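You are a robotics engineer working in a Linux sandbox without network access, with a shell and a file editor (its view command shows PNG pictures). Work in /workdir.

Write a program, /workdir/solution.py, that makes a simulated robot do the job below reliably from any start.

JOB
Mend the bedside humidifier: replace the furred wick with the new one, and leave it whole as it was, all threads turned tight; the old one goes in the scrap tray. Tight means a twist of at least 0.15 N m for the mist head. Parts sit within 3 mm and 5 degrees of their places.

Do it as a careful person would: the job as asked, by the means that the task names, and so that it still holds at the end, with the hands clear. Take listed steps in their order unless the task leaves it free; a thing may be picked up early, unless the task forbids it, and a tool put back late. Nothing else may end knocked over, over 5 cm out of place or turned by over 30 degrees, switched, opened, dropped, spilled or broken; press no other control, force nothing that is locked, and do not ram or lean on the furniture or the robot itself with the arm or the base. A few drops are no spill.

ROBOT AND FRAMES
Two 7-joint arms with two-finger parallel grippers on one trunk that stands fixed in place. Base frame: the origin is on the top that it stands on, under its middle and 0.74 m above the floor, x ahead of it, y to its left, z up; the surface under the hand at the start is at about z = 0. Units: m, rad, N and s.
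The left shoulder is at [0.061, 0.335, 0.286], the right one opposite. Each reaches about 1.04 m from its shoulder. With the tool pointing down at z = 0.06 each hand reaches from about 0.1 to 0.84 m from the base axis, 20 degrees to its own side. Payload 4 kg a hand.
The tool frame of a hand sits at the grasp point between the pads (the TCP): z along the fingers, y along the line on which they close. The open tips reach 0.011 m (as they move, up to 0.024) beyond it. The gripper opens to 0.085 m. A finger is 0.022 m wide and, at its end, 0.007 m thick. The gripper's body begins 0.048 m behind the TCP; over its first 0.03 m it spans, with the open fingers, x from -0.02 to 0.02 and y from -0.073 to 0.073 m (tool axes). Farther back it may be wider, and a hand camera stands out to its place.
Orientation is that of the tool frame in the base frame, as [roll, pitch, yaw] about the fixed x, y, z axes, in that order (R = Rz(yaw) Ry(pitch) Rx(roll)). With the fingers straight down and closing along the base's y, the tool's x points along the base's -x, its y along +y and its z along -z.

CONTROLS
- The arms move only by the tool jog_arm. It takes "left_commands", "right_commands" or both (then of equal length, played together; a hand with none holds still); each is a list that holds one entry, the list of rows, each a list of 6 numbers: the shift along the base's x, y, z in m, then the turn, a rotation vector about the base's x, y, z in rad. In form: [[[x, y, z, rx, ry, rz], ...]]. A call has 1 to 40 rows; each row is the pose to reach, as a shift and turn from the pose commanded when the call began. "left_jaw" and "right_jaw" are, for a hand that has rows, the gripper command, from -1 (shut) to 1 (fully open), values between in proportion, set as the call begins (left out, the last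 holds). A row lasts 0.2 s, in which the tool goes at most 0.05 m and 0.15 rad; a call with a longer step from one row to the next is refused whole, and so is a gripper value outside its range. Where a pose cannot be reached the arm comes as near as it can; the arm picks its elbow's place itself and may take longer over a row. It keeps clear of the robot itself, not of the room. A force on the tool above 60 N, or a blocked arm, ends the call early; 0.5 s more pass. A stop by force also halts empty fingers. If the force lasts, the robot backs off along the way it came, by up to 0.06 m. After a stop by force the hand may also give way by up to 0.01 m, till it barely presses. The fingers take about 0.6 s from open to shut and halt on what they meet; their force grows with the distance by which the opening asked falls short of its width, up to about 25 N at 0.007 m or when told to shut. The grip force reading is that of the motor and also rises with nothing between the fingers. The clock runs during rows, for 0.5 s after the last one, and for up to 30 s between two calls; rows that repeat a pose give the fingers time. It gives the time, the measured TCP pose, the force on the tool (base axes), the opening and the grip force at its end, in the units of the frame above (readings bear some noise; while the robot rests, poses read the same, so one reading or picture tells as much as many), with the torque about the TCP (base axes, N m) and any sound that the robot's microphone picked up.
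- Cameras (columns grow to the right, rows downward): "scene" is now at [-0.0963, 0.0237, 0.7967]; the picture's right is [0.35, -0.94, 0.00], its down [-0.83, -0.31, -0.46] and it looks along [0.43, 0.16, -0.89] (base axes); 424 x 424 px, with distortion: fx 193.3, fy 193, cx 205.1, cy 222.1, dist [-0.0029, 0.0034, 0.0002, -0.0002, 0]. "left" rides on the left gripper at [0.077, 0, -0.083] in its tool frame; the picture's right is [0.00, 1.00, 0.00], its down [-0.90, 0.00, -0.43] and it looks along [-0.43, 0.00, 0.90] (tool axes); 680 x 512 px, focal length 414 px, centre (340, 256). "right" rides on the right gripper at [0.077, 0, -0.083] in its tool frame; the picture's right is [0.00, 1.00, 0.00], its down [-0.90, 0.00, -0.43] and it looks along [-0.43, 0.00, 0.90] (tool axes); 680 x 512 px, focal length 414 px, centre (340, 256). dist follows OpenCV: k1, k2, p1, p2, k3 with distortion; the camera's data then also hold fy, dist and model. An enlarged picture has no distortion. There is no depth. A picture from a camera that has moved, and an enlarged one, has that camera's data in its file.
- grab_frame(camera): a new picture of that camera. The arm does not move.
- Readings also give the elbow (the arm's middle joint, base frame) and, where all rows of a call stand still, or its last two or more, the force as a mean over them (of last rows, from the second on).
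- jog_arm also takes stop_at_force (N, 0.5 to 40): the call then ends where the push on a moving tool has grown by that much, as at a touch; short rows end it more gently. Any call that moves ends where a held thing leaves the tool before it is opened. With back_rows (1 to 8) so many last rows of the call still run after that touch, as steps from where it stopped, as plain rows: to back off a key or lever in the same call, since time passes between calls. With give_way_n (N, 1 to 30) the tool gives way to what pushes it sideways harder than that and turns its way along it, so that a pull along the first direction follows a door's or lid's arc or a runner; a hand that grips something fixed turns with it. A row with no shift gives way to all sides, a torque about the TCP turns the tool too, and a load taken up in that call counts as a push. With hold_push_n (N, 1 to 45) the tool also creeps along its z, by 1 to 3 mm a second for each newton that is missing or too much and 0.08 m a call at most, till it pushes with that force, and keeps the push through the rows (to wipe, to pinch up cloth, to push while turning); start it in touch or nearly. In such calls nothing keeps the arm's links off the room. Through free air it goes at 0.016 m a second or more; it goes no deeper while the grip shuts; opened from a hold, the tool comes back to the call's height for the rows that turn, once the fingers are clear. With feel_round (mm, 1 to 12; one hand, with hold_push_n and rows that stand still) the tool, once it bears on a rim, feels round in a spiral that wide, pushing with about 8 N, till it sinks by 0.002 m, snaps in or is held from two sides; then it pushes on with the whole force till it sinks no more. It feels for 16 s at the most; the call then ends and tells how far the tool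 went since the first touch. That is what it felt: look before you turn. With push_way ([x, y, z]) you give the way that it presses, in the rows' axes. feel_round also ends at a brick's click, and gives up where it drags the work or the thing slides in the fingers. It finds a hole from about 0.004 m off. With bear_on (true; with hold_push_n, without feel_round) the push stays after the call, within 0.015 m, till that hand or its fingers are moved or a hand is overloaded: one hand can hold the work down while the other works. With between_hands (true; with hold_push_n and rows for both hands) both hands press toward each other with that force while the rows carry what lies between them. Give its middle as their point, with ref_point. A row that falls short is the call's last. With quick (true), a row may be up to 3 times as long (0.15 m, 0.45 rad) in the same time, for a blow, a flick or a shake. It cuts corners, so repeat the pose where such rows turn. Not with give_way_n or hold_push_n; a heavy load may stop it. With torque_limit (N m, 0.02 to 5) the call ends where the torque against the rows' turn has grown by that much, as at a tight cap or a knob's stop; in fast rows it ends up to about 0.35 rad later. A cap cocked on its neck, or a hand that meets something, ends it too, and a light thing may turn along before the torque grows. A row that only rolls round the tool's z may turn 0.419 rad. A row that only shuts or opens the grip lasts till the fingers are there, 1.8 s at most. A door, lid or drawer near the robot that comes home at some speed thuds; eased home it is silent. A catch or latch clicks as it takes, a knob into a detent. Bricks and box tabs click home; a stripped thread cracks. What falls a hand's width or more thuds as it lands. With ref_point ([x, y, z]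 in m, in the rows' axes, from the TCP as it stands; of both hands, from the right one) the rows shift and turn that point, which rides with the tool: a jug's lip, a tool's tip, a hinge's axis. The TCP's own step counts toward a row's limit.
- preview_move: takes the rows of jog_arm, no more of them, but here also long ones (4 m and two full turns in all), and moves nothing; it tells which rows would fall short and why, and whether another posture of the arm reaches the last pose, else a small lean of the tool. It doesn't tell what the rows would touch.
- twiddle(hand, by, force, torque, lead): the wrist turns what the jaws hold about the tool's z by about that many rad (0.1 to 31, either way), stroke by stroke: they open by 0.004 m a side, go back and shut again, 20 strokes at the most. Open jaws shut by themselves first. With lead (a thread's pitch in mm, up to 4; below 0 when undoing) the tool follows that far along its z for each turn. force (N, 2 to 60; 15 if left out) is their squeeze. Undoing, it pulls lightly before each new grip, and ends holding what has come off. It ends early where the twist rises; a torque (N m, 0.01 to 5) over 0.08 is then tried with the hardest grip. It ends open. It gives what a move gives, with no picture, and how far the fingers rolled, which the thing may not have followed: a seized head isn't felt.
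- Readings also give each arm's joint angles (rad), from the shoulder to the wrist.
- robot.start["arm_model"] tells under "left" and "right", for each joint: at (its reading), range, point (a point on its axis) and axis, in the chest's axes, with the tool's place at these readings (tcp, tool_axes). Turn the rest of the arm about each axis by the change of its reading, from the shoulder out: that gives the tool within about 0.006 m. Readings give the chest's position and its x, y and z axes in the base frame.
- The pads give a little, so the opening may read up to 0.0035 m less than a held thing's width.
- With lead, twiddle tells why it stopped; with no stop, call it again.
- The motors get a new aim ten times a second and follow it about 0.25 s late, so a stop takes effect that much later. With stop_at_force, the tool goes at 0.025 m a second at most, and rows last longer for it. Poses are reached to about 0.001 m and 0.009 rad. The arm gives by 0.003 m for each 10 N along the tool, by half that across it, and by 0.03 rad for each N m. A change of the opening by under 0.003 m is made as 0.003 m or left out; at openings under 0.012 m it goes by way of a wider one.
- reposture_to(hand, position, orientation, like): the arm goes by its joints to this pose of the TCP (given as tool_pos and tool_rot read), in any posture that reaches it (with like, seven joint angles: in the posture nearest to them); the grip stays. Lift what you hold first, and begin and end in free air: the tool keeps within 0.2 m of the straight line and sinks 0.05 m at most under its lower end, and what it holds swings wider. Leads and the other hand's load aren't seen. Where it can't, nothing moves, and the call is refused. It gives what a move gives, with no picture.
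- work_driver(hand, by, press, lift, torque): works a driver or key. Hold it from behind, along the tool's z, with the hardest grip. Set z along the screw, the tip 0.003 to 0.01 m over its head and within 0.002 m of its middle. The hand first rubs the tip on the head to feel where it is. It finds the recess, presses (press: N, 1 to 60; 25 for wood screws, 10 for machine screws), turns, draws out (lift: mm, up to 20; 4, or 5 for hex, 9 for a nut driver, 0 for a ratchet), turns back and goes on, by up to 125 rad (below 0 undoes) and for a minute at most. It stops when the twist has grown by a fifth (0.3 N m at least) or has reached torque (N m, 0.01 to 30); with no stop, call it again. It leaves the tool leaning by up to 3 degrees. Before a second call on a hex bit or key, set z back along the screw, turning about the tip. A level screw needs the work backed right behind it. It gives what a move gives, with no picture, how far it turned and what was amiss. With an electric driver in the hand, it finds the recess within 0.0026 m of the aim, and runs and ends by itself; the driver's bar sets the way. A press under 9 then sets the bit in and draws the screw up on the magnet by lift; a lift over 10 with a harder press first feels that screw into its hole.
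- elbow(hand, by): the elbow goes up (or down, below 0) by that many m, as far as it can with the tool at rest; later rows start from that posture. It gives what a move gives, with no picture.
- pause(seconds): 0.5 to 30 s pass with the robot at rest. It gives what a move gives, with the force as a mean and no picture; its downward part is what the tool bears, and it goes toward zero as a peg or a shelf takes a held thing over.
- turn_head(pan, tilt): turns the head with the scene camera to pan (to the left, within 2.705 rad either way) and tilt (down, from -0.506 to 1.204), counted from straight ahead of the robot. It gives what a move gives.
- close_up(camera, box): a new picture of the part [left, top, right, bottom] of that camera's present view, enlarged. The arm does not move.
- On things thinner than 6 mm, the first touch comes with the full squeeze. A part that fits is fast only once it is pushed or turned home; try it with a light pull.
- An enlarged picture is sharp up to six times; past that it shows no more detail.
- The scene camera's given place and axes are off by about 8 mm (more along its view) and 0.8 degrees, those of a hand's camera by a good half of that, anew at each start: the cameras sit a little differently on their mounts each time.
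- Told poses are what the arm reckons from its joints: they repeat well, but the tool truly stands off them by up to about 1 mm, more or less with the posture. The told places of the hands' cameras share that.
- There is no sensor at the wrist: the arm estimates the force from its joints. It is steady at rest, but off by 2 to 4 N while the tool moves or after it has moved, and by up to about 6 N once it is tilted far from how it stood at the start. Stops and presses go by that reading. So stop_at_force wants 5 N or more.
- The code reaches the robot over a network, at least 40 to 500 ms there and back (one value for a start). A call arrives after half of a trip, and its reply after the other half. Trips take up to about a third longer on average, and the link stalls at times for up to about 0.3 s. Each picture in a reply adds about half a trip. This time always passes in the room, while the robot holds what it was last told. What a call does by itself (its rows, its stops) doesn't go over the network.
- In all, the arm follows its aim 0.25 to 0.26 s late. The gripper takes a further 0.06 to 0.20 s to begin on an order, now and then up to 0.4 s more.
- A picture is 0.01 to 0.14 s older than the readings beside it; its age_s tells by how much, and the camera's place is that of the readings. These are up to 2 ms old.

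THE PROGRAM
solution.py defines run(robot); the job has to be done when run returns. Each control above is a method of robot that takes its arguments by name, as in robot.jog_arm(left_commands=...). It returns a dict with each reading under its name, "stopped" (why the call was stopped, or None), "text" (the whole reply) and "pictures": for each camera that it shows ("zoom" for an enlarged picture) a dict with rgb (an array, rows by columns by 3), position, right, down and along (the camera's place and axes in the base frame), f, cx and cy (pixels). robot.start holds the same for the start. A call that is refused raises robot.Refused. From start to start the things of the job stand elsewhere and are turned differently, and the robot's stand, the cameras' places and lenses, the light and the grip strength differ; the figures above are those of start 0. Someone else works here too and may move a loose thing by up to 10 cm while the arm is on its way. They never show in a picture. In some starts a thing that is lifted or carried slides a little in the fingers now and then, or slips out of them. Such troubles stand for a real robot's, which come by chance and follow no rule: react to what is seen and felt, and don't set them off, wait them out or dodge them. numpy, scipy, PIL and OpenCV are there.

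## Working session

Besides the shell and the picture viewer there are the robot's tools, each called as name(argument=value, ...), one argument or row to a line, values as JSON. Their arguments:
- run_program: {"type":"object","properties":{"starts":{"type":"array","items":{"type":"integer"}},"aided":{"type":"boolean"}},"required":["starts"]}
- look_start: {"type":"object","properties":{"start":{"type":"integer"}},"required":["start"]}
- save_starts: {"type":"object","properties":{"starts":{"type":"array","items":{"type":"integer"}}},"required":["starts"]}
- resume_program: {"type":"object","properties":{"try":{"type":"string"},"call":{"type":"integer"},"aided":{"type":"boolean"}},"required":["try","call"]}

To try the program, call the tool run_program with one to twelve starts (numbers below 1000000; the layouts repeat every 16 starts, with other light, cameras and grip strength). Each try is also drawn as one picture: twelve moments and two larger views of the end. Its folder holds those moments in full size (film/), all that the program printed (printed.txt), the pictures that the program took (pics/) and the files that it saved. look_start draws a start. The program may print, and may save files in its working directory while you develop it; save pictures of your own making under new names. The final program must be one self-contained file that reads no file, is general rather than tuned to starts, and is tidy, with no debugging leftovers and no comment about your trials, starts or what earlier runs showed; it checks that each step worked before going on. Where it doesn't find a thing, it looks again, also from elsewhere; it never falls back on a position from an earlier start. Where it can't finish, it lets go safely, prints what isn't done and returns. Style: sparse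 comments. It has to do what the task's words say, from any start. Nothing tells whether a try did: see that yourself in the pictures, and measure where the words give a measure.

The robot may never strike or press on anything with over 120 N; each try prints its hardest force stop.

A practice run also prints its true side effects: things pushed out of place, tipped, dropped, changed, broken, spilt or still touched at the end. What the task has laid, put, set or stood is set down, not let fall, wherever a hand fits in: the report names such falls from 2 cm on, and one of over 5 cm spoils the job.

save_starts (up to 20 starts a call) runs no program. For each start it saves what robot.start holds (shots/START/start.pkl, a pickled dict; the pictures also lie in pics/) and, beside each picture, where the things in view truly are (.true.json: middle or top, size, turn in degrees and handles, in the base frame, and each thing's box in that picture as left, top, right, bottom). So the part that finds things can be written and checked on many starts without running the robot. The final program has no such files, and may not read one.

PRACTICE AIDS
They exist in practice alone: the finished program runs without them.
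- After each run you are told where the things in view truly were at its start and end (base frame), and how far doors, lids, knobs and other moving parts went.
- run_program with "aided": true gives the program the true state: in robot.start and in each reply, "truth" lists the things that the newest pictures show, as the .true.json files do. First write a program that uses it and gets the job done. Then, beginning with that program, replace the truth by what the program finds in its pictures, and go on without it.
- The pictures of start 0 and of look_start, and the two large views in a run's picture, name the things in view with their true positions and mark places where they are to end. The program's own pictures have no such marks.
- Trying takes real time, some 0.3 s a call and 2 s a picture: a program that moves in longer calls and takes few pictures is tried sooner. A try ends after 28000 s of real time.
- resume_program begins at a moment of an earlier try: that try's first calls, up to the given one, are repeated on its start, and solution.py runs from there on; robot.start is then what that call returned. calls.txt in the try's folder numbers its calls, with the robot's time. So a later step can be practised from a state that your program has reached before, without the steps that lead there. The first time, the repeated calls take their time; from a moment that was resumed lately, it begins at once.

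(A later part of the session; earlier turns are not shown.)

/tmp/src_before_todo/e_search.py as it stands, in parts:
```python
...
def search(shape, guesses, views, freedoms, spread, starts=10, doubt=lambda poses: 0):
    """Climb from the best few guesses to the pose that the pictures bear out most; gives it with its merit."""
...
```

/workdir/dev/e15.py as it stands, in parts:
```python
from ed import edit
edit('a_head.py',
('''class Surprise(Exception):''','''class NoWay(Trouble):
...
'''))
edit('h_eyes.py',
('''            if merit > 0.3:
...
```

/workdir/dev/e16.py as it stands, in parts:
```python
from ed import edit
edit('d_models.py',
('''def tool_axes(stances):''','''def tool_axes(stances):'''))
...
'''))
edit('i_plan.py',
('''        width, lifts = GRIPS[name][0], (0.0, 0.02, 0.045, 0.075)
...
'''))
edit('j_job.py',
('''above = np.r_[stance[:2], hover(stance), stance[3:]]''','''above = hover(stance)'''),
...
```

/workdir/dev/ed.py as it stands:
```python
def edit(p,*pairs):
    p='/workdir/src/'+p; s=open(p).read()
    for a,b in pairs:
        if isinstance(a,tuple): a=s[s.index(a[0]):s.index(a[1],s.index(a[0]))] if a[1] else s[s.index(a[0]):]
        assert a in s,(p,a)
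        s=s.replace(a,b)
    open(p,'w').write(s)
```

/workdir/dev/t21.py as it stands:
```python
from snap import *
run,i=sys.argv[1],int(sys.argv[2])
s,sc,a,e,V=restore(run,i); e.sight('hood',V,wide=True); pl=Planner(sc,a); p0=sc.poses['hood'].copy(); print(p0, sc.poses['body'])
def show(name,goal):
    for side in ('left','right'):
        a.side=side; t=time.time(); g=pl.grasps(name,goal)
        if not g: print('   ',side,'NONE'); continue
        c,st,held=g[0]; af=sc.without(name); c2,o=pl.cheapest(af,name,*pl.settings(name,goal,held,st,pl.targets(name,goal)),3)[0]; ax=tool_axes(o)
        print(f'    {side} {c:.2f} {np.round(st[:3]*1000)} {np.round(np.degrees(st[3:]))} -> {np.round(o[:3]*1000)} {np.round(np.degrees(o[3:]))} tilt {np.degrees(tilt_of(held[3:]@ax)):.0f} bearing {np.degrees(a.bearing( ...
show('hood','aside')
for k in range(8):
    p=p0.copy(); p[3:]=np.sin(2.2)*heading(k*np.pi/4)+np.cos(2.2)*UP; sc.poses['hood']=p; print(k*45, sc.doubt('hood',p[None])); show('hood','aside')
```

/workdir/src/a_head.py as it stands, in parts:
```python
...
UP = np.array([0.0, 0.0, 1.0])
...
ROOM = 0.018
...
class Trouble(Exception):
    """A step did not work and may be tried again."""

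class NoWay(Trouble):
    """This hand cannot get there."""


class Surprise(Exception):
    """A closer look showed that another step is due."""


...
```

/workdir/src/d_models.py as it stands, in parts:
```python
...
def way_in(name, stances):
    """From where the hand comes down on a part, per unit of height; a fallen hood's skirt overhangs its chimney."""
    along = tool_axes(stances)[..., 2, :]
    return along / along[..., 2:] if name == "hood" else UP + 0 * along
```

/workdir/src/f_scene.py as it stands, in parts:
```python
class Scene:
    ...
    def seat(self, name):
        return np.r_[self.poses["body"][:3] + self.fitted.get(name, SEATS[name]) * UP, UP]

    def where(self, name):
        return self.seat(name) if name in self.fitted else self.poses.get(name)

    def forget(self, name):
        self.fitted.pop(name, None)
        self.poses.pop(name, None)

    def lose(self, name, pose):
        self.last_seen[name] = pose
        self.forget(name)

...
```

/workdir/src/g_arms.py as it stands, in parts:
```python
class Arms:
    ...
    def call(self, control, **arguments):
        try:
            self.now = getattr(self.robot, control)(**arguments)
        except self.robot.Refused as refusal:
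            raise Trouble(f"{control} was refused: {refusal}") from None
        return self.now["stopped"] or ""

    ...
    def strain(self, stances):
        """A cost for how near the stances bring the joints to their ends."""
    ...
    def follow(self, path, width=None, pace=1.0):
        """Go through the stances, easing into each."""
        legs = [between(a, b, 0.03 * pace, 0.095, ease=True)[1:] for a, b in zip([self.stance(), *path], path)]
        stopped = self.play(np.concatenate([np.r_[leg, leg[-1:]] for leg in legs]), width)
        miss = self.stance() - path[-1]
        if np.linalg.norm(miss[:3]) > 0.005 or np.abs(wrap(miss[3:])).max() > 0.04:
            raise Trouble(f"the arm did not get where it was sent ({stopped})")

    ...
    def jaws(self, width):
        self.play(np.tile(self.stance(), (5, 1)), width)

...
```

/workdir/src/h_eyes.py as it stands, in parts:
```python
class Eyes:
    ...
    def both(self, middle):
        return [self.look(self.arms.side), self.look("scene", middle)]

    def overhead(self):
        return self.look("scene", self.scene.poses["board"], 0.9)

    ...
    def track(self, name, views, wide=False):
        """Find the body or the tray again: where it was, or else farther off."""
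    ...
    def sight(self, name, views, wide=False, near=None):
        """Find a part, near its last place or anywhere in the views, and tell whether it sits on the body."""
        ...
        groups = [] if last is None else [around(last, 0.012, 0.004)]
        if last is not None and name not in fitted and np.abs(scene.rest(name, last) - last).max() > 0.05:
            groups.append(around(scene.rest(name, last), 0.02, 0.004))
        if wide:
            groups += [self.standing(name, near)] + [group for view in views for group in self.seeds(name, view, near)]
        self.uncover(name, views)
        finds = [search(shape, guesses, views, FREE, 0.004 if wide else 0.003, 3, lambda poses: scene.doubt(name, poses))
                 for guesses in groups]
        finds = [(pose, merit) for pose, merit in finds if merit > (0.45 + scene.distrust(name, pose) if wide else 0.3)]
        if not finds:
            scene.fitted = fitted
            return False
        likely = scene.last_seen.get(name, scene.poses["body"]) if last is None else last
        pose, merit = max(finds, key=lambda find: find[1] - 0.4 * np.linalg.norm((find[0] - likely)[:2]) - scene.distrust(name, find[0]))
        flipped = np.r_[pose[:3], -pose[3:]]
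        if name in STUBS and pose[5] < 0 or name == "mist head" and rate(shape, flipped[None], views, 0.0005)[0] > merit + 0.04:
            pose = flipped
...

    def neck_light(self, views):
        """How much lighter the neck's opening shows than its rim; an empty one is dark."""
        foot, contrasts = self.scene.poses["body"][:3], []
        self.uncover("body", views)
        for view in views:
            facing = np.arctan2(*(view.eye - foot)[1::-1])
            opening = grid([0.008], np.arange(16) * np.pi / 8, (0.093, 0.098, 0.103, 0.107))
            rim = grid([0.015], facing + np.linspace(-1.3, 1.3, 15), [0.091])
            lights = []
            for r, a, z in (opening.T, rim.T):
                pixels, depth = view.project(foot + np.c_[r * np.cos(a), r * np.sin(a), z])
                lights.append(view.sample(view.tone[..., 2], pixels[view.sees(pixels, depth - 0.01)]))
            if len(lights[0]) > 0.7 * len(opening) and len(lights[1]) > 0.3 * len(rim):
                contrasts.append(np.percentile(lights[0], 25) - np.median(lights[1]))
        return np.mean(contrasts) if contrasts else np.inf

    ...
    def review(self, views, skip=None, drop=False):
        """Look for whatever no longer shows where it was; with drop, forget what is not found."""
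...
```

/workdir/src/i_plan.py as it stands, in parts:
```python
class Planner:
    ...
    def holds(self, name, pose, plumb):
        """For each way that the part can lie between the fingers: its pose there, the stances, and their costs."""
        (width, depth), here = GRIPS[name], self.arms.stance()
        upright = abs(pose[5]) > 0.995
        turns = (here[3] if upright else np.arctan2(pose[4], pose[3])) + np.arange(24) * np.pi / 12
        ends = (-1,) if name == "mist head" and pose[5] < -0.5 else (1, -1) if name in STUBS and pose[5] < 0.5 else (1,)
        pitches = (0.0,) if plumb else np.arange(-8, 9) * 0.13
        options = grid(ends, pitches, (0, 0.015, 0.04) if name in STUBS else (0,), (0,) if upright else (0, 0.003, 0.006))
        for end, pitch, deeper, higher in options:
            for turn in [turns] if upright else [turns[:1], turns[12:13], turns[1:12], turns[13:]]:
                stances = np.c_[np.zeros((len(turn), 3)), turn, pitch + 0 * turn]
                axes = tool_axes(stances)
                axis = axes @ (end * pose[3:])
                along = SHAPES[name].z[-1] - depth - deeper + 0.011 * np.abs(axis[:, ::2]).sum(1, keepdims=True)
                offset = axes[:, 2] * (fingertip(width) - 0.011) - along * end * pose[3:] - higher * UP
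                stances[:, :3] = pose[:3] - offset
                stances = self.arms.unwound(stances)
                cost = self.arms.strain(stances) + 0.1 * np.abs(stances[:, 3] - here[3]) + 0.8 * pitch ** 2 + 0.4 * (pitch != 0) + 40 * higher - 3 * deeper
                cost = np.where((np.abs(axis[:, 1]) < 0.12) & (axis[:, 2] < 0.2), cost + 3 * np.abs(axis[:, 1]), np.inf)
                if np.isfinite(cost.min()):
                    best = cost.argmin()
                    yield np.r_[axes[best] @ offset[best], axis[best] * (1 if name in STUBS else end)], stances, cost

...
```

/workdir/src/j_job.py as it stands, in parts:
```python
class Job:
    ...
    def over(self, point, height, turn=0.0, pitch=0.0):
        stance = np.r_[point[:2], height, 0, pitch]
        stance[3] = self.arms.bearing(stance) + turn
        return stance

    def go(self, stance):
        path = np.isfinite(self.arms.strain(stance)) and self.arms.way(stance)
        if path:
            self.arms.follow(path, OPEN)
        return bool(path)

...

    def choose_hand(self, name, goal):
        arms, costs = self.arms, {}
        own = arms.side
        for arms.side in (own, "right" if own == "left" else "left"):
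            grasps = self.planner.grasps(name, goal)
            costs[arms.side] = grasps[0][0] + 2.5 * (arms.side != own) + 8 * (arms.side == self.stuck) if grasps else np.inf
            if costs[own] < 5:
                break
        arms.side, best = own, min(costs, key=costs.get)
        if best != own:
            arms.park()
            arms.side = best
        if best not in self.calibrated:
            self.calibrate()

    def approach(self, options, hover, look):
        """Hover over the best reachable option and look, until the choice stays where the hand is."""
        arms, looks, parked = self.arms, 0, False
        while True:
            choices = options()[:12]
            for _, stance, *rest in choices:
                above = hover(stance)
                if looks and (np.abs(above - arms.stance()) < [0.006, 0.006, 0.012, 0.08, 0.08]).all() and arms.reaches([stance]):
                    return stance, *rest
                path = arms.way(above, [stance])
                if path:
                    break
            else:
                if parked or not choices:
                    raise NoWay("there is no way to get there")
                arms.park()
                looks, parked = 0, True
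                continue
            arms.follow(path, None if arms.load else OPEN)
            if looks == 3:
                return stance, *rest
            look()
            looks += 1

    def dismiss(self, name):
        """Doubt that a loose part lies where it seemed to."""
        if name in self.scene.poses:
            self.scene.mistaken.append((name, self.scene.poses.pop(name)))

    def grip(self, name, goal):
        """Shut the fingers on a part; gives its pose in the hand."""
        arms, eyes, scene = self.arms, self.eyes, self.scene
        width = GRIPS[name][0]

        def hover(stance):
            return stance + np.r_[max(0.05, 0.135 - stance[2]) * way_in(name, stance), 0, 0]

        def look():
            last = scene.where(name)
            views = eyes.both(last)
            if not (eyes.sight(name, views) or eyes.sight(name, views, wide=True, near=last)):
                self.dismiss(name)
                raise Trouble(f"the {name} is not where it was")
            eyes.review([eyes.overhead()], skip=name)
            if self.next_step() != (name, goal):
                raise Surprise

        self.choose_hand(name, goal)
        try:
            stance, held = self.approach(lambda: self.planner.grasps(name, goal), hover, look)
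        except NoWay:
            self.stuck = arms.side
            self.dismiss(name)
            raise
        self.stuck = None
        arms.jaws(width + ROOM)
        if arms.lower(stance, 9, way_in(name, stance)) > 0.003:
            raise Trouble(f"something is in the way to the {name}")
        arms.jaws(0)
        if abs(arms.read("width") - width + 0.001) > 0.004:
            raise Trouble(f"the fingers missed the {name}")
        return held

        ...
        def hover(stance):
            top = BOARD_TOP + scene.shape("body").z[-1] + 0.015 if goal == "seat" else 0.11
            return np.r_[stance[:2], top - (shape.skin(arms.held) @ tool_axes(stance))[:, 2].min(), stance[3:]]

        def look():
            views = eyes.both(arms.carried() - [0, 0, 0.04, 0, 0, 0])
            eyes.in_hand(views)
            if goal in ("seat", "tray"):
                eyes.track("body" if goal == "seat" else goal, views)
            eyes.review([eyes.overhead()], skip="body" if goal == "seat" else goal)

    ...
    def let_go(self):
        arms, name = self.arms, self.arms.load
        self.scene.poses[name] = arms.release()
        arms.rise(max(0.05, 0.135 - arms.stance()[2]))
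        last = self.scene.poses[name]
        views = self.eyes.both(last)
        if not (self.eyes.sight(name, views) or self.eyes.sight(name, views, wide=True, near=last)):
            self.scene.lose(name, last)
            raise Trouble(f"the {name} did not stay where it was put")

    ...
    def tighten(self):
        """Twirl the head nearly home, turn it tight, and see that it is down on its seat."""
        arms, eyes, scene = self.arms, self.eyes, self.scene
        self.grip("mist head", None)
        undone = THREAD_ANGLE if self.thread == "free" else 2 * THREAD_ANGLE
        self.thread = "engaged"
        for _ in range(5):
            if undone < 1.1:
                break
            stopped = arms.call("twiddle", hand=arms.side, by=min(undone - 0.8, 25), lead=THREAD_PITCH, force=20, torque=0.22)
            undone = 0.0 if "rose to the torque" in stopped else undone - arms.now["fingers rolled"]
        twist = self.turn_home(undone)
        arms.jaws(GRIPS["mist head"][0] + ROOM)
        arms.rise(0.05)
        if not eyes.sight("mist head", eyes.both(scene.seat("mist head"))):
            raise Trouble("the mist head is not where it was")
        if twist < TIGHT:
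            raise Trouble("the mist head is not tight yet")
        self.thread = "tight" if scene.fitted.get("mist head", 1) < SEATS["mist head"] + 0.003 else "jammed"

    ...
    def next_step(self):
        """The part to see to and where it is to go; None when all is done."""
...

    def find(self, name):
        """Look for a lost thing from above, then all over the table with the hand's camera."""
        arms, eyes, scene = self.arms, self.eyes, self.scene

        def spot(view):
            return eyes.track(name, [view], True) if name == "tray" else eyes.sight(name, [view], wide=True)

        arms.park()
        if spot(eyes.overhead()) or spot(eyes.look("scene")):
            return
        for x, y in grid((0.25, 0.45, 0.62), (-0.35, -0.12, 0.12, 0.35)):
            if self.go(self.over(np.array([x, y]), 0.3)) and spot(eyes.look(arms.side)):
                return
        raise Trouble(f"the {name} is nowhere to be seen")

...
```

```bash
cd /workdir && awk '$1>66 && $1<260' runs/020_start23/log.txt | cut -c1-200 | grep -v preview | head -90
```

```text
  73.3   #38 jog_ r 33 {right_jaw: 1.0} [ 300.1 -560.2  400. ] F [ 2.3  1.5 -1.1] Tz -0.09 w 0.0848 g 0.1   
  75.5   #39 repo r 0 {} [ 300.1 -560.1  400. ] F [ 2.2  2.1 -0.9] Tz -0.07 w 0.0848 g 0.0   
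  75.5  [5] track body () [] True [0.65] err [ 0.1 -0.2]  0.0s
  75.5 FIND hood right
  75.5  [6] sight hood () ['wide'] True [0.69, 0.62, 0.5] err [ 12.8 -17.2   0.8] tilt 126/127  1.6s
  75.5 CARRY hood aside right
  75.5  grasps hood aside right 0  0.1s
  75.5  grasps hood aside left 9 7.02 az/pitch [ 3.5 37.2] held [-33.2  -0.   12.7] 0.3s
  75.5 CALIBRATE left
  83.0   #43 jog_ l 22 {left_jaw: 1.0} [324.   30.6 339.7] F [ 0.8 -0.2 -0.6] Tz -0.03 w 0.0851 g 0.1   
  85.4   #46 jog_ l 7 {left_jaw: 1.0} [324.1  30.8 230.2] F [ 0.8 -0.3  0.3] Tz -0.06 w 0.0851 g 0.0   
  92.5   #49 jog_ l 31 {left_jaw: 1.0} [324.8  31.2 230.7] F [ 0.7  0.1 -0.7] Tz -0.04 w 0.0851 g 0.1   
  96.1   #52 jog_ l 13 {left_jaw: 1.0} [323.8  30.4 249.5] F [-0.1  0.   0.4] Tz -0.15 w 0.0851 g 0.1   
  98.9   #55 jog_ l 9 {left_jaw: 1.0} [323.7  31.6 230.4] F [ 0.7  0.  -0.8] Tz 0.06 w 0.0851 g 0.0   
  98.9  grasps hood aside left 9 7.05 az/pitch [ 3.5 37.2] held [-33.2  -0.   12.7] 0.3s
 105.8   #68 jog_ l 18 {left_jaw: 1.0} [519.  216.2 134.2] F [-0.4  0.6 -0.2] Tz -0.09 w 0.0851 g 0.1   
 105.8  [7] sight hood () [] True [0.3] err [ 11.1 -12.7   0.8] tilt 126/127  0.3s
 105.8  grasps hood aside left 9 6.92 az/pitch [14.1 37.2] held [-33.2   0.   12.7] 0.4s
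 109.1   #73 jog_ l 6 {left_jaw: 1.0} [533.6 242.8 135.2] F [ 0.3  0.1 -1.2] Tz 0.04 w 0.0851 g 0.0   
 109.1  [8] sight hood () [] True [0.33] err [ 10.  -10.2   0.8] tilt 126/127  0.3s
 109.1  grasps hood aside left 7 6.71 az/pitch [23.8 37.2] held [-33.2   0.   12.7] 0.3s
 112.1   #78 jog_ l 5 {left_jaw: 1.0} [526.6 261.9 135.4] F [ 0.  -0.2 -0.9] Tz -0.17 w 0.0851 g 0.1   
 112.1  [9] sight hood () [] False [0.29] err [ 10.  -10.2   0.8] tilt 126/127  0.3s
 112.1  [10] sight hood () ['wide', 'near'] False [0.37, 0.26, 0.26] err [ 10.  -10.2   0.8] tilt 126/127  2.8s
 112.1 TROUBLE carry the hood is not where it was
 112.1 BACK_OFF left
 117.4   #81 jog_ l 6 {} [526.4 262.1 210.2] F [-0.6 -0.3 -1.6] Tz -0.12 w 0.0851 g 0.1   
 117.4 SURVEY left
 119.7   #84 jog_ l 9 {} [512.7 262.3 302.8] F [ 0.1 -0.5 -1.5] Tz -0.11 w 0.0851 g 0.1   
 122.7   #85 repo l 0 {} [300.  559.9 399.6] F [ 0.3 -0.3 -0.8] Tz -0.18 w 0.0851 g 0.1   
 122.7  [11] track body () [] True [0.65] err [ 0.1 -0.1]  0.0s
 122.7 FIND hood left
 122.7  [12] sight hood () ['wide'] True [0.68, 0.61, 0.52] err [ 170.  -469.7  -11.3] tilt 127/127  1.9s
 122.7 CARRY hood aside left
 122.7  grasps hood aside left 0  0.1s
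 122.7  grasps hood aside right 2 9.34 az/pitch [-13.6  29.8] held [-32.6  -0.   10.1] 0.1s
 122.7  grasps hood aside right 2 9.34 az/pitch [-13.6  29.8] held [-32.6  -0.   10.1] 0.1s
 122.7  grasps hood aside right 2 9.34 az/pitch [-13.6  29.8] held [-32.6  -0.   10.1] 0.2s
 122.7 TROUBLE carry there is no way to get there
 122.7 BACK_OFF right
 122.7 SURVEY right
 122.7  [13] track body () [] True [0.66] err [ 0.1 -0.2]  0.0s
 122.7 FIND hood right
 122.7  [14] sight hood () ['wide'] True [0.77, 0.62, 0.53] err [-5.4  2.2  0.8] tilt 126/127  1.8s
 122.7 CARRY hood aside right
 122.7  grasps hood aside right 0  0.1s
 122.7  grasps hood aside left 9 7.45 az/pitch [73.2 44.7] held [-32.    0.   19.3] 0.3s
 122.7  grasps hood aside left 9 7.45 az/pitch [73.2 44.7] held [-32.    0.   19.3] 0.3s
 134.4   #99 jog_ l 21 {left_jaw: 1.0} [450.4 355.7 135.2] F [ 0.8 -0.5 -1.6] Tz -0.15 w 0.0851 g 0.1   
 134.4  [15] sight hood () [] True [0.76] err [0.2 0.9 0.8] tilt 126/127  0.3s
 134.4  grasps hood aside left 9 7.37 az/pitch [64.5 37.2] held [-31.4  -0.   15.1] 0.3s
 137.6   #104 jog_ l 6 {left_jaw: 1.0} [463.5 325.4 135.7] F [ 0.  -0.8 -1.3] Tz -0.12 w 0.0851 g 0.1   
 137.6  [16] sight hood () [] True [0.72] err [0.6 1.  0.8] tilt 126/127  0.3s
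 137.6  grasps hood aside left 9 7.35 az/pitch [64.2 37.2] held [-31.4  -0.   15.1] 0.3s
 140.7   #109 jog_ l 5 {left_jaw: 0.22} [463.5 325.4 135.7] F [ 0.  -0.7 -1.3] Tz -0.1 w 0.0524 g 0.1   
 147.5   #110 jog_ l 31 {stop_at_force: 9} [433.5 260.1  41.5] F [ 0.8 -0.5 -0.7] Tz 0.0 w 0.0524 g 0.0   
 149.1   #111 jog_ l 5 {left_jaw: -1.0} [433.4 260.   41.6] F [ 0.8 -0.8 -1. ] Tz -0.12 w 0.0331 g 43.6   
 149.1 PUT aside left
 149.1  placings 2 5.72 [351.  236.4  82.7] az/pitch [ 19.2 -88.8] 0.0s
 151.4   #117 jog_ l 25 {} [433.4 260.7 176.5] F [-0.5  0.6 -0.1] Tz 0.2 w 0.0 g 33.7 stopped in row 6 (left hand): the held thing left the tool; the comman  
 151.4 TROUBLE put the hood slipped out
 151.4 TROUBLE carry the hood slipped out
 151.4 BACK_OFF left
 152.6   MOVED humidifier hood [ -38.   90.    0. -118.    0.]
 152.6   #118 jog_ l 3 {} [433.1 260.7 210.3] F [-0.1  0.1 -0.7] Tz -0.1 w 0.0 g 33.9   
 152.6 SURVEY left
 152.6   MOVED humidifier hood [2. 0. 0. 4. 0.]
 157.3   MOVED humidifier hood [ 5. -1.  0. 11.  0.]
 157.3   #120 jog_ l 20 {left_jaw: 1.0} [300.  560.2 400. ] F [ 0.5 -0.3 -0.3] Tz -0.1 w 0.0851 g 0.1   
 157.3  [17] track body () [] True [0.66] err [ 0.  -0.2]  0.0s
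 157.3 FIND hood left
 157.3  [18] sight hood () ['wide'] True [0.61, 0.59, 0.36] err [-1.9 -0.4  0.8] tilt 126/127  1.8s
 157.3 CARRY hood aside left
 157.3  grasps hood aside left 0  0.2s
 157.3  grasps hood aside right 0  0.2s
 157.3  grasps hood aside left 0  0.2s
 157.3 TROUBLE carry there is no way to get there
 157.3 BACK_OFF left
 157.3 SURVEY left
 157.3  [19] track body () [] True [0.65] err [ 0.  -0.2]  0.0s
 157.3 FIND hood left
 157.3  [20] sight hood () ['wide'] False [0.64, 0.6, 0.36] None  1.8s
 157.3  [21] sight hood () ['wide'] False [0.66, 0.44, 0.43] None  1.8s
 170.9   #127 jog_ l 29 {left_jaw: 1.0} [ 249.8 -120.3  299.9] F [ 0.4 -0.5 -1.1] Tz 0.04 w 0.0851 g 0.0   
 170.9  [22] sight hood () ['wide'] False [-0.1, -0.45] None  1.1s
 175.1   #130 jog_ l 10 {left_jaw: 1.0} [250.7 120.2 299.4] F [ 0.   0.1 -0.7] Tz -0.17 w 0.0851 g 0.0   
 175.1  [23] sight hood () ['wide'] False [0.28, 0.22, 0.21] None  1.5s
 180.1   #133 jog_ l 13 {left_jaw: 1.0} [249.2 349.7 300.1] F [ 1.3 -0.4 -0.8] Tz -0.02 w 0.0851 g 0.0   
 180.1  [24] sight hood () ['wide'] False [-0.18] None  0.9s
 186.0   #136 jog_ l 19 {left_jaw: 1.0} [ 450.3 -119.4  300.5] F [ 0.5 -1.1 -0.3] Tz 0.05 w 0.0851 g 0.0   
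```

```bash
cd /workdir && for f in $(grep -l "left the tool\|slipped" runs/*/log.txt runs/*/printed.txt 2>/dev/null); do n=$(grep -c "INJECT slip" $f); grep -n -B4 "left the tool" $f | grep -v "placings\|PUT" | cut -c1-190 | sed "s|^|${f:5:12} |"; done | head -90; ls runs | cut -c1-3 | uniq -c | tr '\n' ' '
```

```text
014_start15/ 247- 541.5   #246 jog_ l 17 {stop_at_force: 9} [410.6 193.1  95.8] F [-0.2 -0.2  1.6] Tz 0.22 w 0.0521 g 0.0   
014_start15/ 248- 543.4   #247 jog_ l 5 {left_jaw: -1.0} [410.2 193.3  95.9] F [-0.6  0.2 -1.1] Tz -0.02 w 0.0339 g 24.0   
014_start15/ 251: 545.0   #249 jog_ l 13 {} [410.4 192.9 224. ] F [-1.5 -0.9 -0.8] Tz -0.21 w 0.0 g 16.7 stopped in row 6 (left hand): the held thing left the tool; the comman  
016_start5/l 24-  56.5   #30 jog_ l 18 {stop_at_force: 9} [270.6 -75.  163.8] F [ 1.7 -1.4 -0.7] Tz 0.06 w 0.0524 g 0.1   
016_start5/l 25-  58.1   #31 jog_ l 5 {left_jaw: -1.0} [271.  -75.7 163.8] F [ 0.8 -2.  -0.2] Tz -0.09 w 0.0337 g 23.8   
016_start5/l 28:  59.8   #33 jog_ l 14 {} [273.3 -73.3 226.6] F [ 0.9 -1.9 -0.6] Tz -0.21 w 0.0 g 18.1 stopped in row 5 (left hand): the held thing left the tool; the comman  
016_start5/l --
016_start5/l 76- 276.7   MOVED humidifier body [ 0. -2.  0.  9.  0.]
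016_start5/l 77- 276.7   #75 twid l 0 {by: -25, lead: -2.0, force: 20} [279.1 -72.5 145.3] F [ 0.3 -2.3 -0.4] Tz -0.21 w 0.0429 g 22.9 it has come off its thread and is still held -12.985 
016_start5/l 80: 278.8   #77 jog_ l 11 {} [ 380.  -114.7  165.6] F [-1.  -2.3 -1.2] Tz -0.19 w 0.0053 g 3.1 stopped in row 7 (left hand): the held thing left the tool; the comman  
020_start23/ 117- 149.1   preview left hand would fall short: row 7, 8, 9, 10 (row 7: joint 4, 7 at its end (1 is at the shoulder); short by 0.006 m and 0.157 rad; another posture of the arm rea
020_start23/ 118- 149.1   preview left hand would fall short: row 12, 13, 14, 15, 16, 17 (row 12: joint 4 at its end (1 is at the shoulder); short by 0.014 m and 0.209 rad; another posture of th
020_start23/ 119- 149.1   preview left hand would fall short: row 7, 8, 9, 10, 11, 12 (row 7: joint 4 at its end (1 is at the shoulder); short by 0.006 m and 0.227 rad; another posture of the ar
020_start23/ 120- 149.1   preview left hand would fall short: row 11, 12, 13, 14, 15, 16 (row 11: joint 4 at its end (1 is at the shoulder); short by 0.012 m and 0.157 rad; another posture of th
020_start23/ 121: 151.4   #117 jog_ l 25 {} [433.4 260.7 176.5] F [-0.5  0.6 -0.1] Tz 0.2 w 0.0 g 33.7 stopped in row 6 (left hand): the held thing left the tool; the comman  
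020_start26/ 97- 272.7   #94 jog_ l 16 {stop_at_force: 9} [ 221.3 -174.7  105.7] F [-1.6 -2.  -2.2] Tz 0.17 w 0.0405 g 0.0   
020_start26/ 98- 274.7   #95 jog_ l 5 {left_jaw: -1.0} [ 221.3 -174.7  105.8] F [-1.5 -1.9 -2. ] Tz 0.17 w 0.0216 g 23.5   
020_start26/ 101: 276.5   #97 jog_ l 12 {} [ 233.9 -159.8  212.8] F [-0.4 -2.4 -1.4] Tz 0.02 w 0.0 g 17.2 stopped in row 7 (left hand): the held thing left the tool; the comman  
020_start26/ --
020_start26/ 233- 520.7   #208 jog_ l 17 {stop_at_force: 9} [ 400.7 -156.    96.2] F [-0.4 -2.1 -0.2] Tz 0.39 w 0.0524 g 0.0   
020_start26/ 234- 522.2   #209 jog_ l 5 {left_jaw: -1.0} [ 400.8 -155.9   96.7] F [-0.6 -0.4 -0.4] Tz 0.15 w 0.0332 g 24.1   
020_start26/ 237: 523.7   #211 jog_ l 12 {} [ 400.3 -156.   201.3] F [-0.5  0.4 -1. ] Tz 0.16 w 0.0 g 18.5 stopped in row 4 (left hand): the held thing left the tool; the comman  
011_start1/p 6- t=10.7 p=[0.2694, -0.0848, 0.2133] F=[0.5, 1.7, 0.4] Tz=0.22 w=0.0705 g=0.1 
011_start1/p 7- t=12.6 p=[0.2701, -0.0853, 0.1632] F=[0.6, 1.2, -0.3] Tz=0.04 w=0.0705 g=0.2 
011_start1/p 8- t=14.4 p=[0.2702, -0.0852, 0.1632] F=[0.6, 1.3, -0.4] Tz=0.07 w=0.0339 g=42.0 
011_start1/p 9- t=16.0 p=[0.2699, -0.0853, 0.2342] F=[0.8, 0.5, -2.1] Tz=0.08 w=0.0339 g=42.0  HELD humidifier hood rel=[-0.1  0.5 44.2] tilt=0 yaw=-90.0
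011_start1/p 10: t=17.8 p=[0.3077, -0.221, 0.2339] F=[-0.1, 3.0, 1.2] Tz=0.32 w=0.0 g=33.8 ['stopped in row 5 (right hand): the held thing left the tool; the commanded pose is now the measured one'] MOVE
011_start1/p --
011_start1/p 28-right joints allow a turn about the tool's z of: [5.76, -1.92]
011_start1/p 29-chest position: [-0.0, -0.0001, 0.2858]
011_start1/p 30-chest axes: [[1.0, 0.0, 0.0], [0.0, 1.0, 0.0], [0.0, 0.0, 1.0]]
011_start1/p 31-head pan, tilt: [-0.154, 1.066]
011_start1/p 32:stopped in row 5 (right hand): the held thing left the tool; the commanded pose is now the measured one
011_start4/p 5- t=9.4 p=[0.2652, 0.0373, 0.2136] F=[0.3, 0.6, 3.3] Tz=-0.15 w=0.0704 g=0.1 
011_start4/p 6- t=10.5 p=[0.2649, 0.0383, 0.2129] F=[0.8, -0.3, 2.7] Tz=-0.24 w=0.0704 g=0.1 
011_start4/p 7- t=12.0 p=[0.265, 0.0381, 0.1631] F=[-0.5, -0.8, 1.8] Tz=-0.13 w=0.0704 g=0.0 
011_start4/p 8- t=13.8 p=[0.2649, 0.038, 0.163] F=[-0.4, -0.8, 1.8] Tz=-0.14 w=0.0326 g=34.6 
011_start4/p 9: t=15.4 p=[0.2653, 0.0381, 0.2339] F=[0.6, 1.0, 1.1] Tz=-0.36 w=0.0 g=24.1 ['stopped in row 5 (right hand): the held thing left the tool; the commanded pose is now the measured one'] HELD 
011_start4/p --
011_start4/p 27-right joints allow a turn about the tool's z of: [5.934, -2.094]
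011_start4/p 28-chest position: [-0.0, -0.0001, 0.2859]
011_start4/p 29-chest axes: [[1.0, 0.0, 0.0], [0.0, 1.0, 0.0], [0.0, 0.0, 1.0]]
011_start4/p 30-head pan, tilt: [0.297, 1.117]
011_start4/p 31:stopped in row 5 (right hand): the held thing left the tool; the commanded pose is now the measured one
      1 002       1 004       1 005       1 006       1 007       1 008       1 009       1 010       8 011      12 012       4 013       6 014       8 016       8 017       8 018       1 019       7 020 
```

```bash
cd /workdir && grep -n "jog_arm" runs/020_start23/calls.txt | awk 'NR>=20 && NR<=45' | cut -c1-150; cat > solution.py <<'E'
import numpy as np
def run(robot):
    def show(r):
        t=[x for x in robot.grab_frame(camera='left')['truth'] if x['name']=='humidifier hood' and 'centre' in x]
        print(r['time'],r['left_tool_pos'],r['left_width'],r['stopped'],[(x['centre'],x['tilt'],x['yaw']) for x in t])
    for i in range(12):
        show(robot.jog_arm(left_commands=[[[0,0,0.004,0,0,0],[0,0,0.008,0,0,0]]]))
E
```

```text
52:52 96.1 s jog_arm
55:55 98.9 s jog_arm
68:68 105.8 s jog_arm
73:73 109.1 s jog_arm
78:78 112.1 s jog_arm
81:81 117.4 s jog_arm
84:84 119.7 s jog_arm
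99:99 134.4 s jog_arm
104:104 137.6 s jog_arm
109:109 140.7 s jog_arm
110:110 147.5 s jog_arm
111:111 149.1 s jog_arm
117:117 151.4 s jog_arm
118:118 152.6 s jog_arm
120:120 157.3 s jog_arm
127:127 170.9 s jog_arm
130:130 175.1 s jog_arm
133:133 180.1 s jog_arm
136:136 186.0 s jog_arm
139:139 191.2 s jog_arm
142:142 196.1 s jog_arm
145:145 202.3 s jog_arm
151:151 215.6 s jog_arm
154:154 220.2 s jog_arm
157:157 225.2 s jog_arm
160:160 231.5 s jog_arm
```

resume_program(
  try="020_start23",
  call=111,
  aided=true,
)

```text
start 23: the program ran to its end; ended at 164 s after 24 calls; force stops 0; side effects: hm hood is still touched; picture: runs/021_start23/film.png
truly, at the start (base frame, m): humidifier body middle [0.324, 0.031, 0.056], turned -97.0 degrees; new wick middle [0.302, -0.162, 0.053], turned -7.0 degrees; humidifier hood middle [0.324, 0.031, 0.119], turned -97.0 degrees; scrap tray inside top [0.245, 0.227, 0.014], turned -80.0 degrees; humidifier leaflet middle [0.63, -0.095, 0.133], turned -89.0 degrees; scrap tray middle [0.245, 0.227, 0.023], turned -80.0 degrees; humidifier parts board middle [0.317, 0.041, 0.016], turned -80.0 degrees
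truly, at the end (base frame, m): humidifier body middle [0.324, 0.031, 0.056], turned -97.0 degrees; new wick middle [0.302, -0.162, 0.053], turned -7.0 degrees; humidifier hood middle [0.416, 0.224, 0.133], turned 41.0 degrees; mist head middle [0.324, 0.031, 0.105], turned -97.0 degrees; scrap tray inside top [0.245, 0.227, 0.014], turned -80.0 degrees; scrap tray middle [0.245, 0.227, 0.023], turned -80.0 degrees; humidifier parts board middle [0.317, 0.041, 0.016], turned -80.0 degrees; humidifier leaflet middle [0.63, -0.095, 0.133], turned -89.0 degrees
150.1 [0.4336, 0.2602, 0.049] 0.0331 None [([0.418, 0.229, 0.055], 127, 35.0)]
151.3 [0.4336, 0.2602, 0.0576] 0.0331 None [([0.416, 0.225, 0.054], 119, 41.0)]
152.5 [0.4339, 0.2603, 0.0658] 0.0328 None [([0.417, 0.225, 0.062], 119, 41.0)]
153.7 [0.4328, 0.26, 0.0738] 0.0328 None [([0.416, 0.224, 0.07], 119, 41.0)]
154.9 [0.4333, 0.2599, 0.0811] 0.0328 None [([0.416, 0.224, 0.077], 119, 41.0)]
156.1 [0.4331, 0.2602, 0.0891] 0.0328 None [([0.416, 0.224, 0.085], 119, 41.0)]
157.3 [0.4333, 0.26, 0.0971] 0.0328 None [([0.416, 0.224, 0.093], 119, 41.0)]
158.5 [0.4333, 0.2599, 0.105] 0.0328 None [([0.416, 0.224, 0.101], 119, 41.0)]
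159.7 [0.4335, 0.26, 0.113] 0.0328 None [([0.416, 0.224, 0.109], 119, 41.0)]
160.9 [0.4333, 0.2601, 0.1209] 0.0328 None [([0.416, 0.224, 0.117], 119, 41.0)]
162.1 [0.4332, 0.26, 0.129] 0.0328 None [([0.416, 0.224, 0.125], 119, 41.0)]
163.3 [0.4332, 0.2598, 0.1369] 0.0328 None [([0.416, 0.224, 0.133], 119, 41.0)]
```

```bash
cd /workdir && cat > solution.py <<'E'
import numpy as np
def run(robot):
    def show(r):
        t=[x for x in robot.grab_frame(camera='left')['truth'] if x['name']=='humidifier hood' and 'centre' in x]
        print(r['time'],r['left_tool_pos'],r['left_width'],r['stopped'],[(x['centre'],x['tilt'],x['yaw']) for x in t])
    s=np.linspace(0,1,7)[1:]; s=s*s*(3-2*s)
    show(robot.jog_arm(left_commands=[[[0,0,0.135*a,0,0,0] for a in s]+[[0,0,0.135,0,0,0]]*3]))
    for i in range(3): show(robot.pause(seconds=1))
E
```

```text
(no output)
```

resume_program(
  try="020_start23",
  call=111,
  aided=true,
)

```text
start 23: the program ran to its end; ended at 157 s after 8 calls; force stops 0; side effects: hm hood is still touched; picture: runs/022_start23/film.png
truly, at the start (base frame, m): humidifier body middle [0.324, 0.031, 0.056], turned -97.0 degrees; new wick middle [0.302, -0.162, 0.053], turned -7.0 degrees; humidifier hood middle [0.324, 0.031, 0.119], turned -97.0 degrees; scrap tray inside top [0.245, 0.227, 0.014], turned -80.0 degrees; humidifier leaflet middle [0.63, -0.095, 0.133], turned -89.0 degrees; scrap tray middle [0.245, 0.227, 0.023], turned -80.0 degrees; humidifier parts board middle [0.317, 0.041, 0.016], turned -80.0 degrees
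truly, at the end (base frame, m): humidifier body middle [0.324, 0.031, 0.056], turned -97.0 degrees; new wick middle [0.302, -0.162, 0.053], turned -7.0 degrees; humidifier hood middle [0.418, 0.23, 0.183], turned 36.0 degrees; mist head middle [0.324, 0.031, 0.105], turned -97.0 degrees; scrap tray inside top [0.245, 0.227, 0.014], turned -80.0 degrees; scrap tray middle [0.245, 0.227, 0.023], turned -80.0 degrees; humidifier parts board middle [0.317, 0.041, 0.016], turned -80.0 degrees; humidifier leaflet middle [0.63, -0.095, 0.133], turned -89.0 degrees
151.5 [0.4331, 0.2604, 0.176] 0.0331 None [([0.418, 0.23, 0.183], 127, 35.0)]
153.3 [0.4331, 0.2603, 0.176] 0.0331 None [([0.418, 0.23, 0.183], 127, 35.0)]
155.1 [0.4331, 0.2604, 0.176] 0.0331 None [([0.418, 0.23, 0.183], 127, 35.0)]
156.9 [0.4331, 0.2603, 0.176] 0.0331 None [([0.418, 0.23, 0.183], 127, 36.0)]
```

```bash
cd /workdir && python - <<'E'
import glob,re,collections,numpy as np
R=collections.defaultdict(list)
for f in glob.glob('runs/01[678]_*/log.txt')+glob.glob('runs/020_*/log.txt'):
    for l in open(f):
        m=re.search(r'sight (.*?) \((.*?)\) \[(.*?)\] True \[(.*?)\] err \[(.*?)\] tilt (\d+)/(\d+) (fitted)?',l)
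        if not m: continue
        e=np.abs([float(x) for x in m.group(5).split()]).max(); ms=[float(x) for x in m.group(4).split(',')]
        wide=bool(m.group(2) or m.group(3))
        if 'wick' in m.group(1) and m.group(8): R[m.group(1),'stub',wide,e<4].append(min(ms[:2]))
        else: R[m.group(1),'',wide,e<(20 if wide else 4)].append(ms[0])
for k in sorted(R): print(k,len(R[k]),sorted(R[k])[:10] if k[3] else sorted(R[k]))
E
```

```text
('hood', '', False, np.False_) 2 [0.3, 0.33]
('hood', '', False, np.True_) 109 [0.56, 0.56, 0.58, 0.6, 0.63, 0.63, 0.64, 0.64, 0.64, 0.64]
('hood', '', True, np.False_) 2 [0.68, 0.76]
('hood', '', True, np.True_) 15 [0.48, 0.58, 0.61, 0.66, 0.69, 0.74, 0.74, 0.76, 0.76, 0.77]
('mist head', '', False, np.True_) 164 [0.67, 0.7, 0.71, 0.73, 0.76, 0.76, 0.77, 0.77, 0.77, 0.78]
('mist head', '', True, np.True_) 13 [0.53, 0.68, 0.74, 0.77, 0.78, 0.81, 0.81, 0.82, 0.83, 0.83]
('new wick', '', False, np.True_) 29 [0.49, 0.52, 0.58, 0.59, 0.61, 0.61, 0.62, 0.63, 0.63, 0.64]
('new wick', '', True, np.False_) 1 [0.62]
('new wick', '', True, np.True_) 36 [0.52, 0.52, 0.56, 0.56, 0.57, 0.57, 0.58, 0.58, 0.59, 0.6]
('new wick', 'stub', False, np.True_) 22 [0.39, 0.4, 0.41, 0.41, 0.42, 0.46, 0.5, 0.52, 0.53, 0.54]
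('new wick', 'stub', True, np.False_) 3 [0.41, 0.43, 0.43]
('new wick', 'stub', True, np.True_) 12 [0.4, 0.41, 0.41, 0.47, 0.49, 0.51, 0.51, 0.51, 0.51, 0.51]
('old wick', '', False, np.False_) 1 [0.61]
('old wick', '', False, np.True_) 26 [0.58, 0.61, 0.72, 0.74, 0.75, 0.78, 0.8, 0.8, 0.81, 0.81]
('old wick', '', True, np.False_) 9 [0.48, 0.48, 0.49, 0.5, 0.54, 0.63, 0.7, 0.75, 0.84]
('old wick', '', True, np.True_) 5 [0.74, 0.8, 0.81, 0.81, 0.84]
('old wick', 'stub', False, np.True_) 27 [0.39, 0.44, 0.53, 0.58, 0.61, 0.61, 0.62, 0.64, 0.64, 0.65]
('old wick', 'stub', True, np.False_) 6 [0.3, 0.32, 0.32, 0.32, 0.34, 0.34]
('old wick', 'stub', True, np.True_) 8 [0.42, 0.49, 0.51, 0.51, 0.52, 0.52, 0.54, 0.57]
```

```bash
cd /workdir/dev && cat > e17.py <<'E'
from ed import edit
edit('d_models.py',
('''    return along / along[..., 2:] if name == "hood" else UP + 0 * along
''','''    return along / along[..., 2:] if name == "hood" else UP + 0 * along


def before_grasp(name, stances):
    """Where the hand waits and looks before it comes down on a part."""
    stances = np.array(stances)
    stances[..., :3] += np.maximum(0.05, 0.135 - stances[..., 2:3]) * way_in(name, stances)
    return stances
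'''))
edit('i_plan.py',
('''                cost = self.arms.strain(stances) + 0.1 * np.abs(stances[:, 3] - here[3]) + 0.8 * pitch ** 2 + 0.4 * (pitch != 0) + 40 * higher - 3 * deeper
''','''                cost = np.maximum(self.arms.strain(stances), self.arms.strain(before_grasp(name, stances)))
                cost += 0.1 * np.abs(stances[:, 3] - here[3]) + 0.8 * pitch ** 2 + 0.4 * (pitch != 0) + 40 * higher - 3 * deeper
'''))
edit('h_eyes.py',
('if wide else 0.3)]','if wide else 0.4)]'),
('''    def neck_light(self''','''    def follow(self, name):
        """Find a part again with both cameras, where it was or near there."""
        last = self.scene.where(name)
        views = self.both(last)
        return self.sight(name, views) or self.sight(name, views, wide=True, near=last)

    def neck_light(self'''))
edit('j_job.py',
(('''    def choose_hand(self''','''        arms.side, best = own'''),
'''    def choose_hand(self, cost):
        """Change hands if the other one has it much easier."""
        arms, costs = self.arms, {}
        own = arms.side
        for arms.side in (own, "right" if own == "left" else "left"):
            costs[arms.side] = cost() + 2.5 * (arms.side != own) + 8 * (arms.side == self.stuck)
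            if costs[own] < 5:
                break
'''),
('''                    raise NoWay("there is no way to get there")''','''                    self.stuck = arms.side
                    raise Trouble("there is no way to get there")'''),
(('''    def dismiss(self''','''    def grip(self'''),''),
(('''        def hover(stance):
            return stance + np.r_[max(0.05''','''        arms.jaws(width + ROOM)'''),
'''        def look():
            if not eyes.follow(name):
                if name not in scene.fitted:
                    scene.lose(name, scene.poses[name])
                raise Trouble(f"the {name} is not where it was")
            eyes.review([eyes.overhead()], skip=name)
            if self.next_step() != (name, goal):
                raise Surprise

        def grasps():
            return self.planner.grasps(name, goal)

        self.choose_hand(lambda: min((cost for cost, *_ in grasps()), default=np.inf))
        stance, held = self.approach(grasps, lambda stance: before_grasp(name, stance), look)
        self.stuck = None
'''),
(('''        last = self.scene.poses[name]
        views''','''            raise Trouble(f"the {name} did not stay'''),
'''        if not self.eyes.follow(name):
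            self.scene.lose(name, self.scene.poses[name])
'''),
('''        if not eyes.sight("mist head", eyes.both(scene.seat("mist head"))):''','''        if not eyes.follow("mist head"):'''),
('''    def find(self, name):''','''    def inspect(self, name):
        """Look at a part from close by until it lies still; False if it is not there after all."""
        arms, scene = self.arms, self.scene
        for _ in range(20):
            last = scene.where(name)
            self.choose_hand(lambda: arms.strain(self.over(last, 0.22)))
            if not (self.go(self.over(last, 0.22)) and self.eyes.follow(name)):
                scene.mistaken.append((name, last))
                scene.forget(name)
                return False
            if (np.abs(scene.where(name) - last) < np.repeat([0.003, 0.04], 3)).all():
                break
            arms.call("pause", seconds=2)
        return True

    def find(self, name):'''),
('''            return eyes.track(name, [view], True) if name == "tray" else eyes.sight(name, [view], wide=True)
''','''            if name == "tray":
                return eyes.track(name, [view], wide=True)
            return eyes.sight(name, [view], wide=True) and self.inspect(name)
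'''))
edit('a_head.py',(('class NoWay','class Surprise'),''))
E
python e17.py && cd .. && sed -n '/def find/,/def survey/p' src/j_job.py && python dev/t21.py 018_start19 6 && python dev/t21.py 020_start23 18
```

```text
    def find(self, name):
        """Look for a lost thing from above, then all over the table with the hand's camera."""
        arms, eyes, scene = self.arms, self.eyes, self.scene

        def spot(view):
            if name == "tray":
                return eyes.track(name, [view], wide=True)
            return eyes.sight(name, [view], wide=True) and self.inspect(name)

        arms.park()
        if spot(eyes.overhead()) or spot(eyes.look("scene")):
            return
        for x, y in grid((0.25, 0.45, 0.62), (-0.35, -0.12, 0.12, 0.35)):
            if self.go(self.over(np.array([x, y]), 0.3)) and spot(eyes.look(arms.side)):
                return
        raise Trouble(f"the {name} is nowhere to be seen")

    def survey(self):
[ 0.43 -0.06  0.05  0.81 -0.01 -0.59] [0.26 0.08 0.01 0.   0.   1.  ]
    left NONE
    right 7.98 [459. -61.  39.] [-1. 30.] -> [372. 208.  89.] [134. -92.] tilt 5 bearing 31 0.3s
0 [0.]
    left NONE
    right 8.03 [459. -60.  39.] [ 0. 30.] -> [373. 208.  89.] [135. -92.] tilt 5 bearing 31 0.2s
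45 [0.]
    left 6.42 [453. -33.  38.] [-135.  -52.] -> [396.  13.  88.] [30. 74.] tilt 0 bearing -16 3.2s
    right 8.91 [450. -37.  39.] [45. 30.] -> [373. 208.  89.] [135. -92.] tilt 5 bearing 31 0.3s
90 [0.]
    left 8.69 [426. -26.  42.] [90. 37.] -> [349. 241.  83.] [ 15. -89.] tilt 0 bearing -94 1.1s
    right 7.48 [426. -26.  39.] [90. 37.] -> [375. 206.  84.] [135. -89.] tilt 0 bearing 31 0.4s
135 [0.]
    left NONE
    right NONE
180 [0.]
    left 9.17 [390. -60.  40.] [-180.   45.] -> [359. 227.  86.] [-60. -81.] tilt 0 bearing 48 2.0s
    right 9.13 [392. -60.  42.] [180.  37.] -> [376. 205.  83.] [135. -89.] tilt 0 bearing 31 0.6s
225 [0.]
    left 6.94 [399. -87.  41.] [ 45. -52.] -> [399.  14.  86.] [30. 74.] tilt 0 bearing -16 2.7s
    right NONE
270 [0.]
    left NONE
    right 7.55 [426. -97.  40.] [-90.  45.] -> [379. 175.  86.] [135. -81.] tilt 0 bearing 29 1.3s
315 [0.]
    left NONE
    right 6.68 [452. -86.  40.] [-45.  45.] -> [379. 175.  86.] [135. -81.] tilt 0 bearing 29 1.0s
[ 0.45  0.32  0.04 -0.17 -0.79 -0.59] [0.32 0.03 0.01 0.   0.   1.  ]
    left NONE
    right NONE
0 [0.]
    left 7.71 [485. 320.  32.] [-0. 30.] -> [364. 222.  87.] [-60. -92.] tilt 5 bearing 46 0.3s
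    right NONE
45 [0.]
    left 7.41 [475. 344.  29.] [45. 37.] -> [364. 222.  84.] [-60. -89.] tilt 0 bearing 46 0.3s
    right NONE
90 [0.]
    left 7.78 [451. 354.  29.] [90. 37.] -> [364. 222.  84.] [-60. -89.] tilt 0 bearing 46 0.4s
    right NONE
135 [0.]
    left NONE
    right NONE
180 [0.]
    left NONE
    right NONE
225 [0.]
    left NONE
    right NONE
270 [0.]
    left NONE
    right NONE
315 [0.]
    left 7.33 [475. 295.  32.] [-45.  37.] -> [362. 224.  83.] [-60. -89.] tilt 0 bearing 46 0.3s
    right NONE
```

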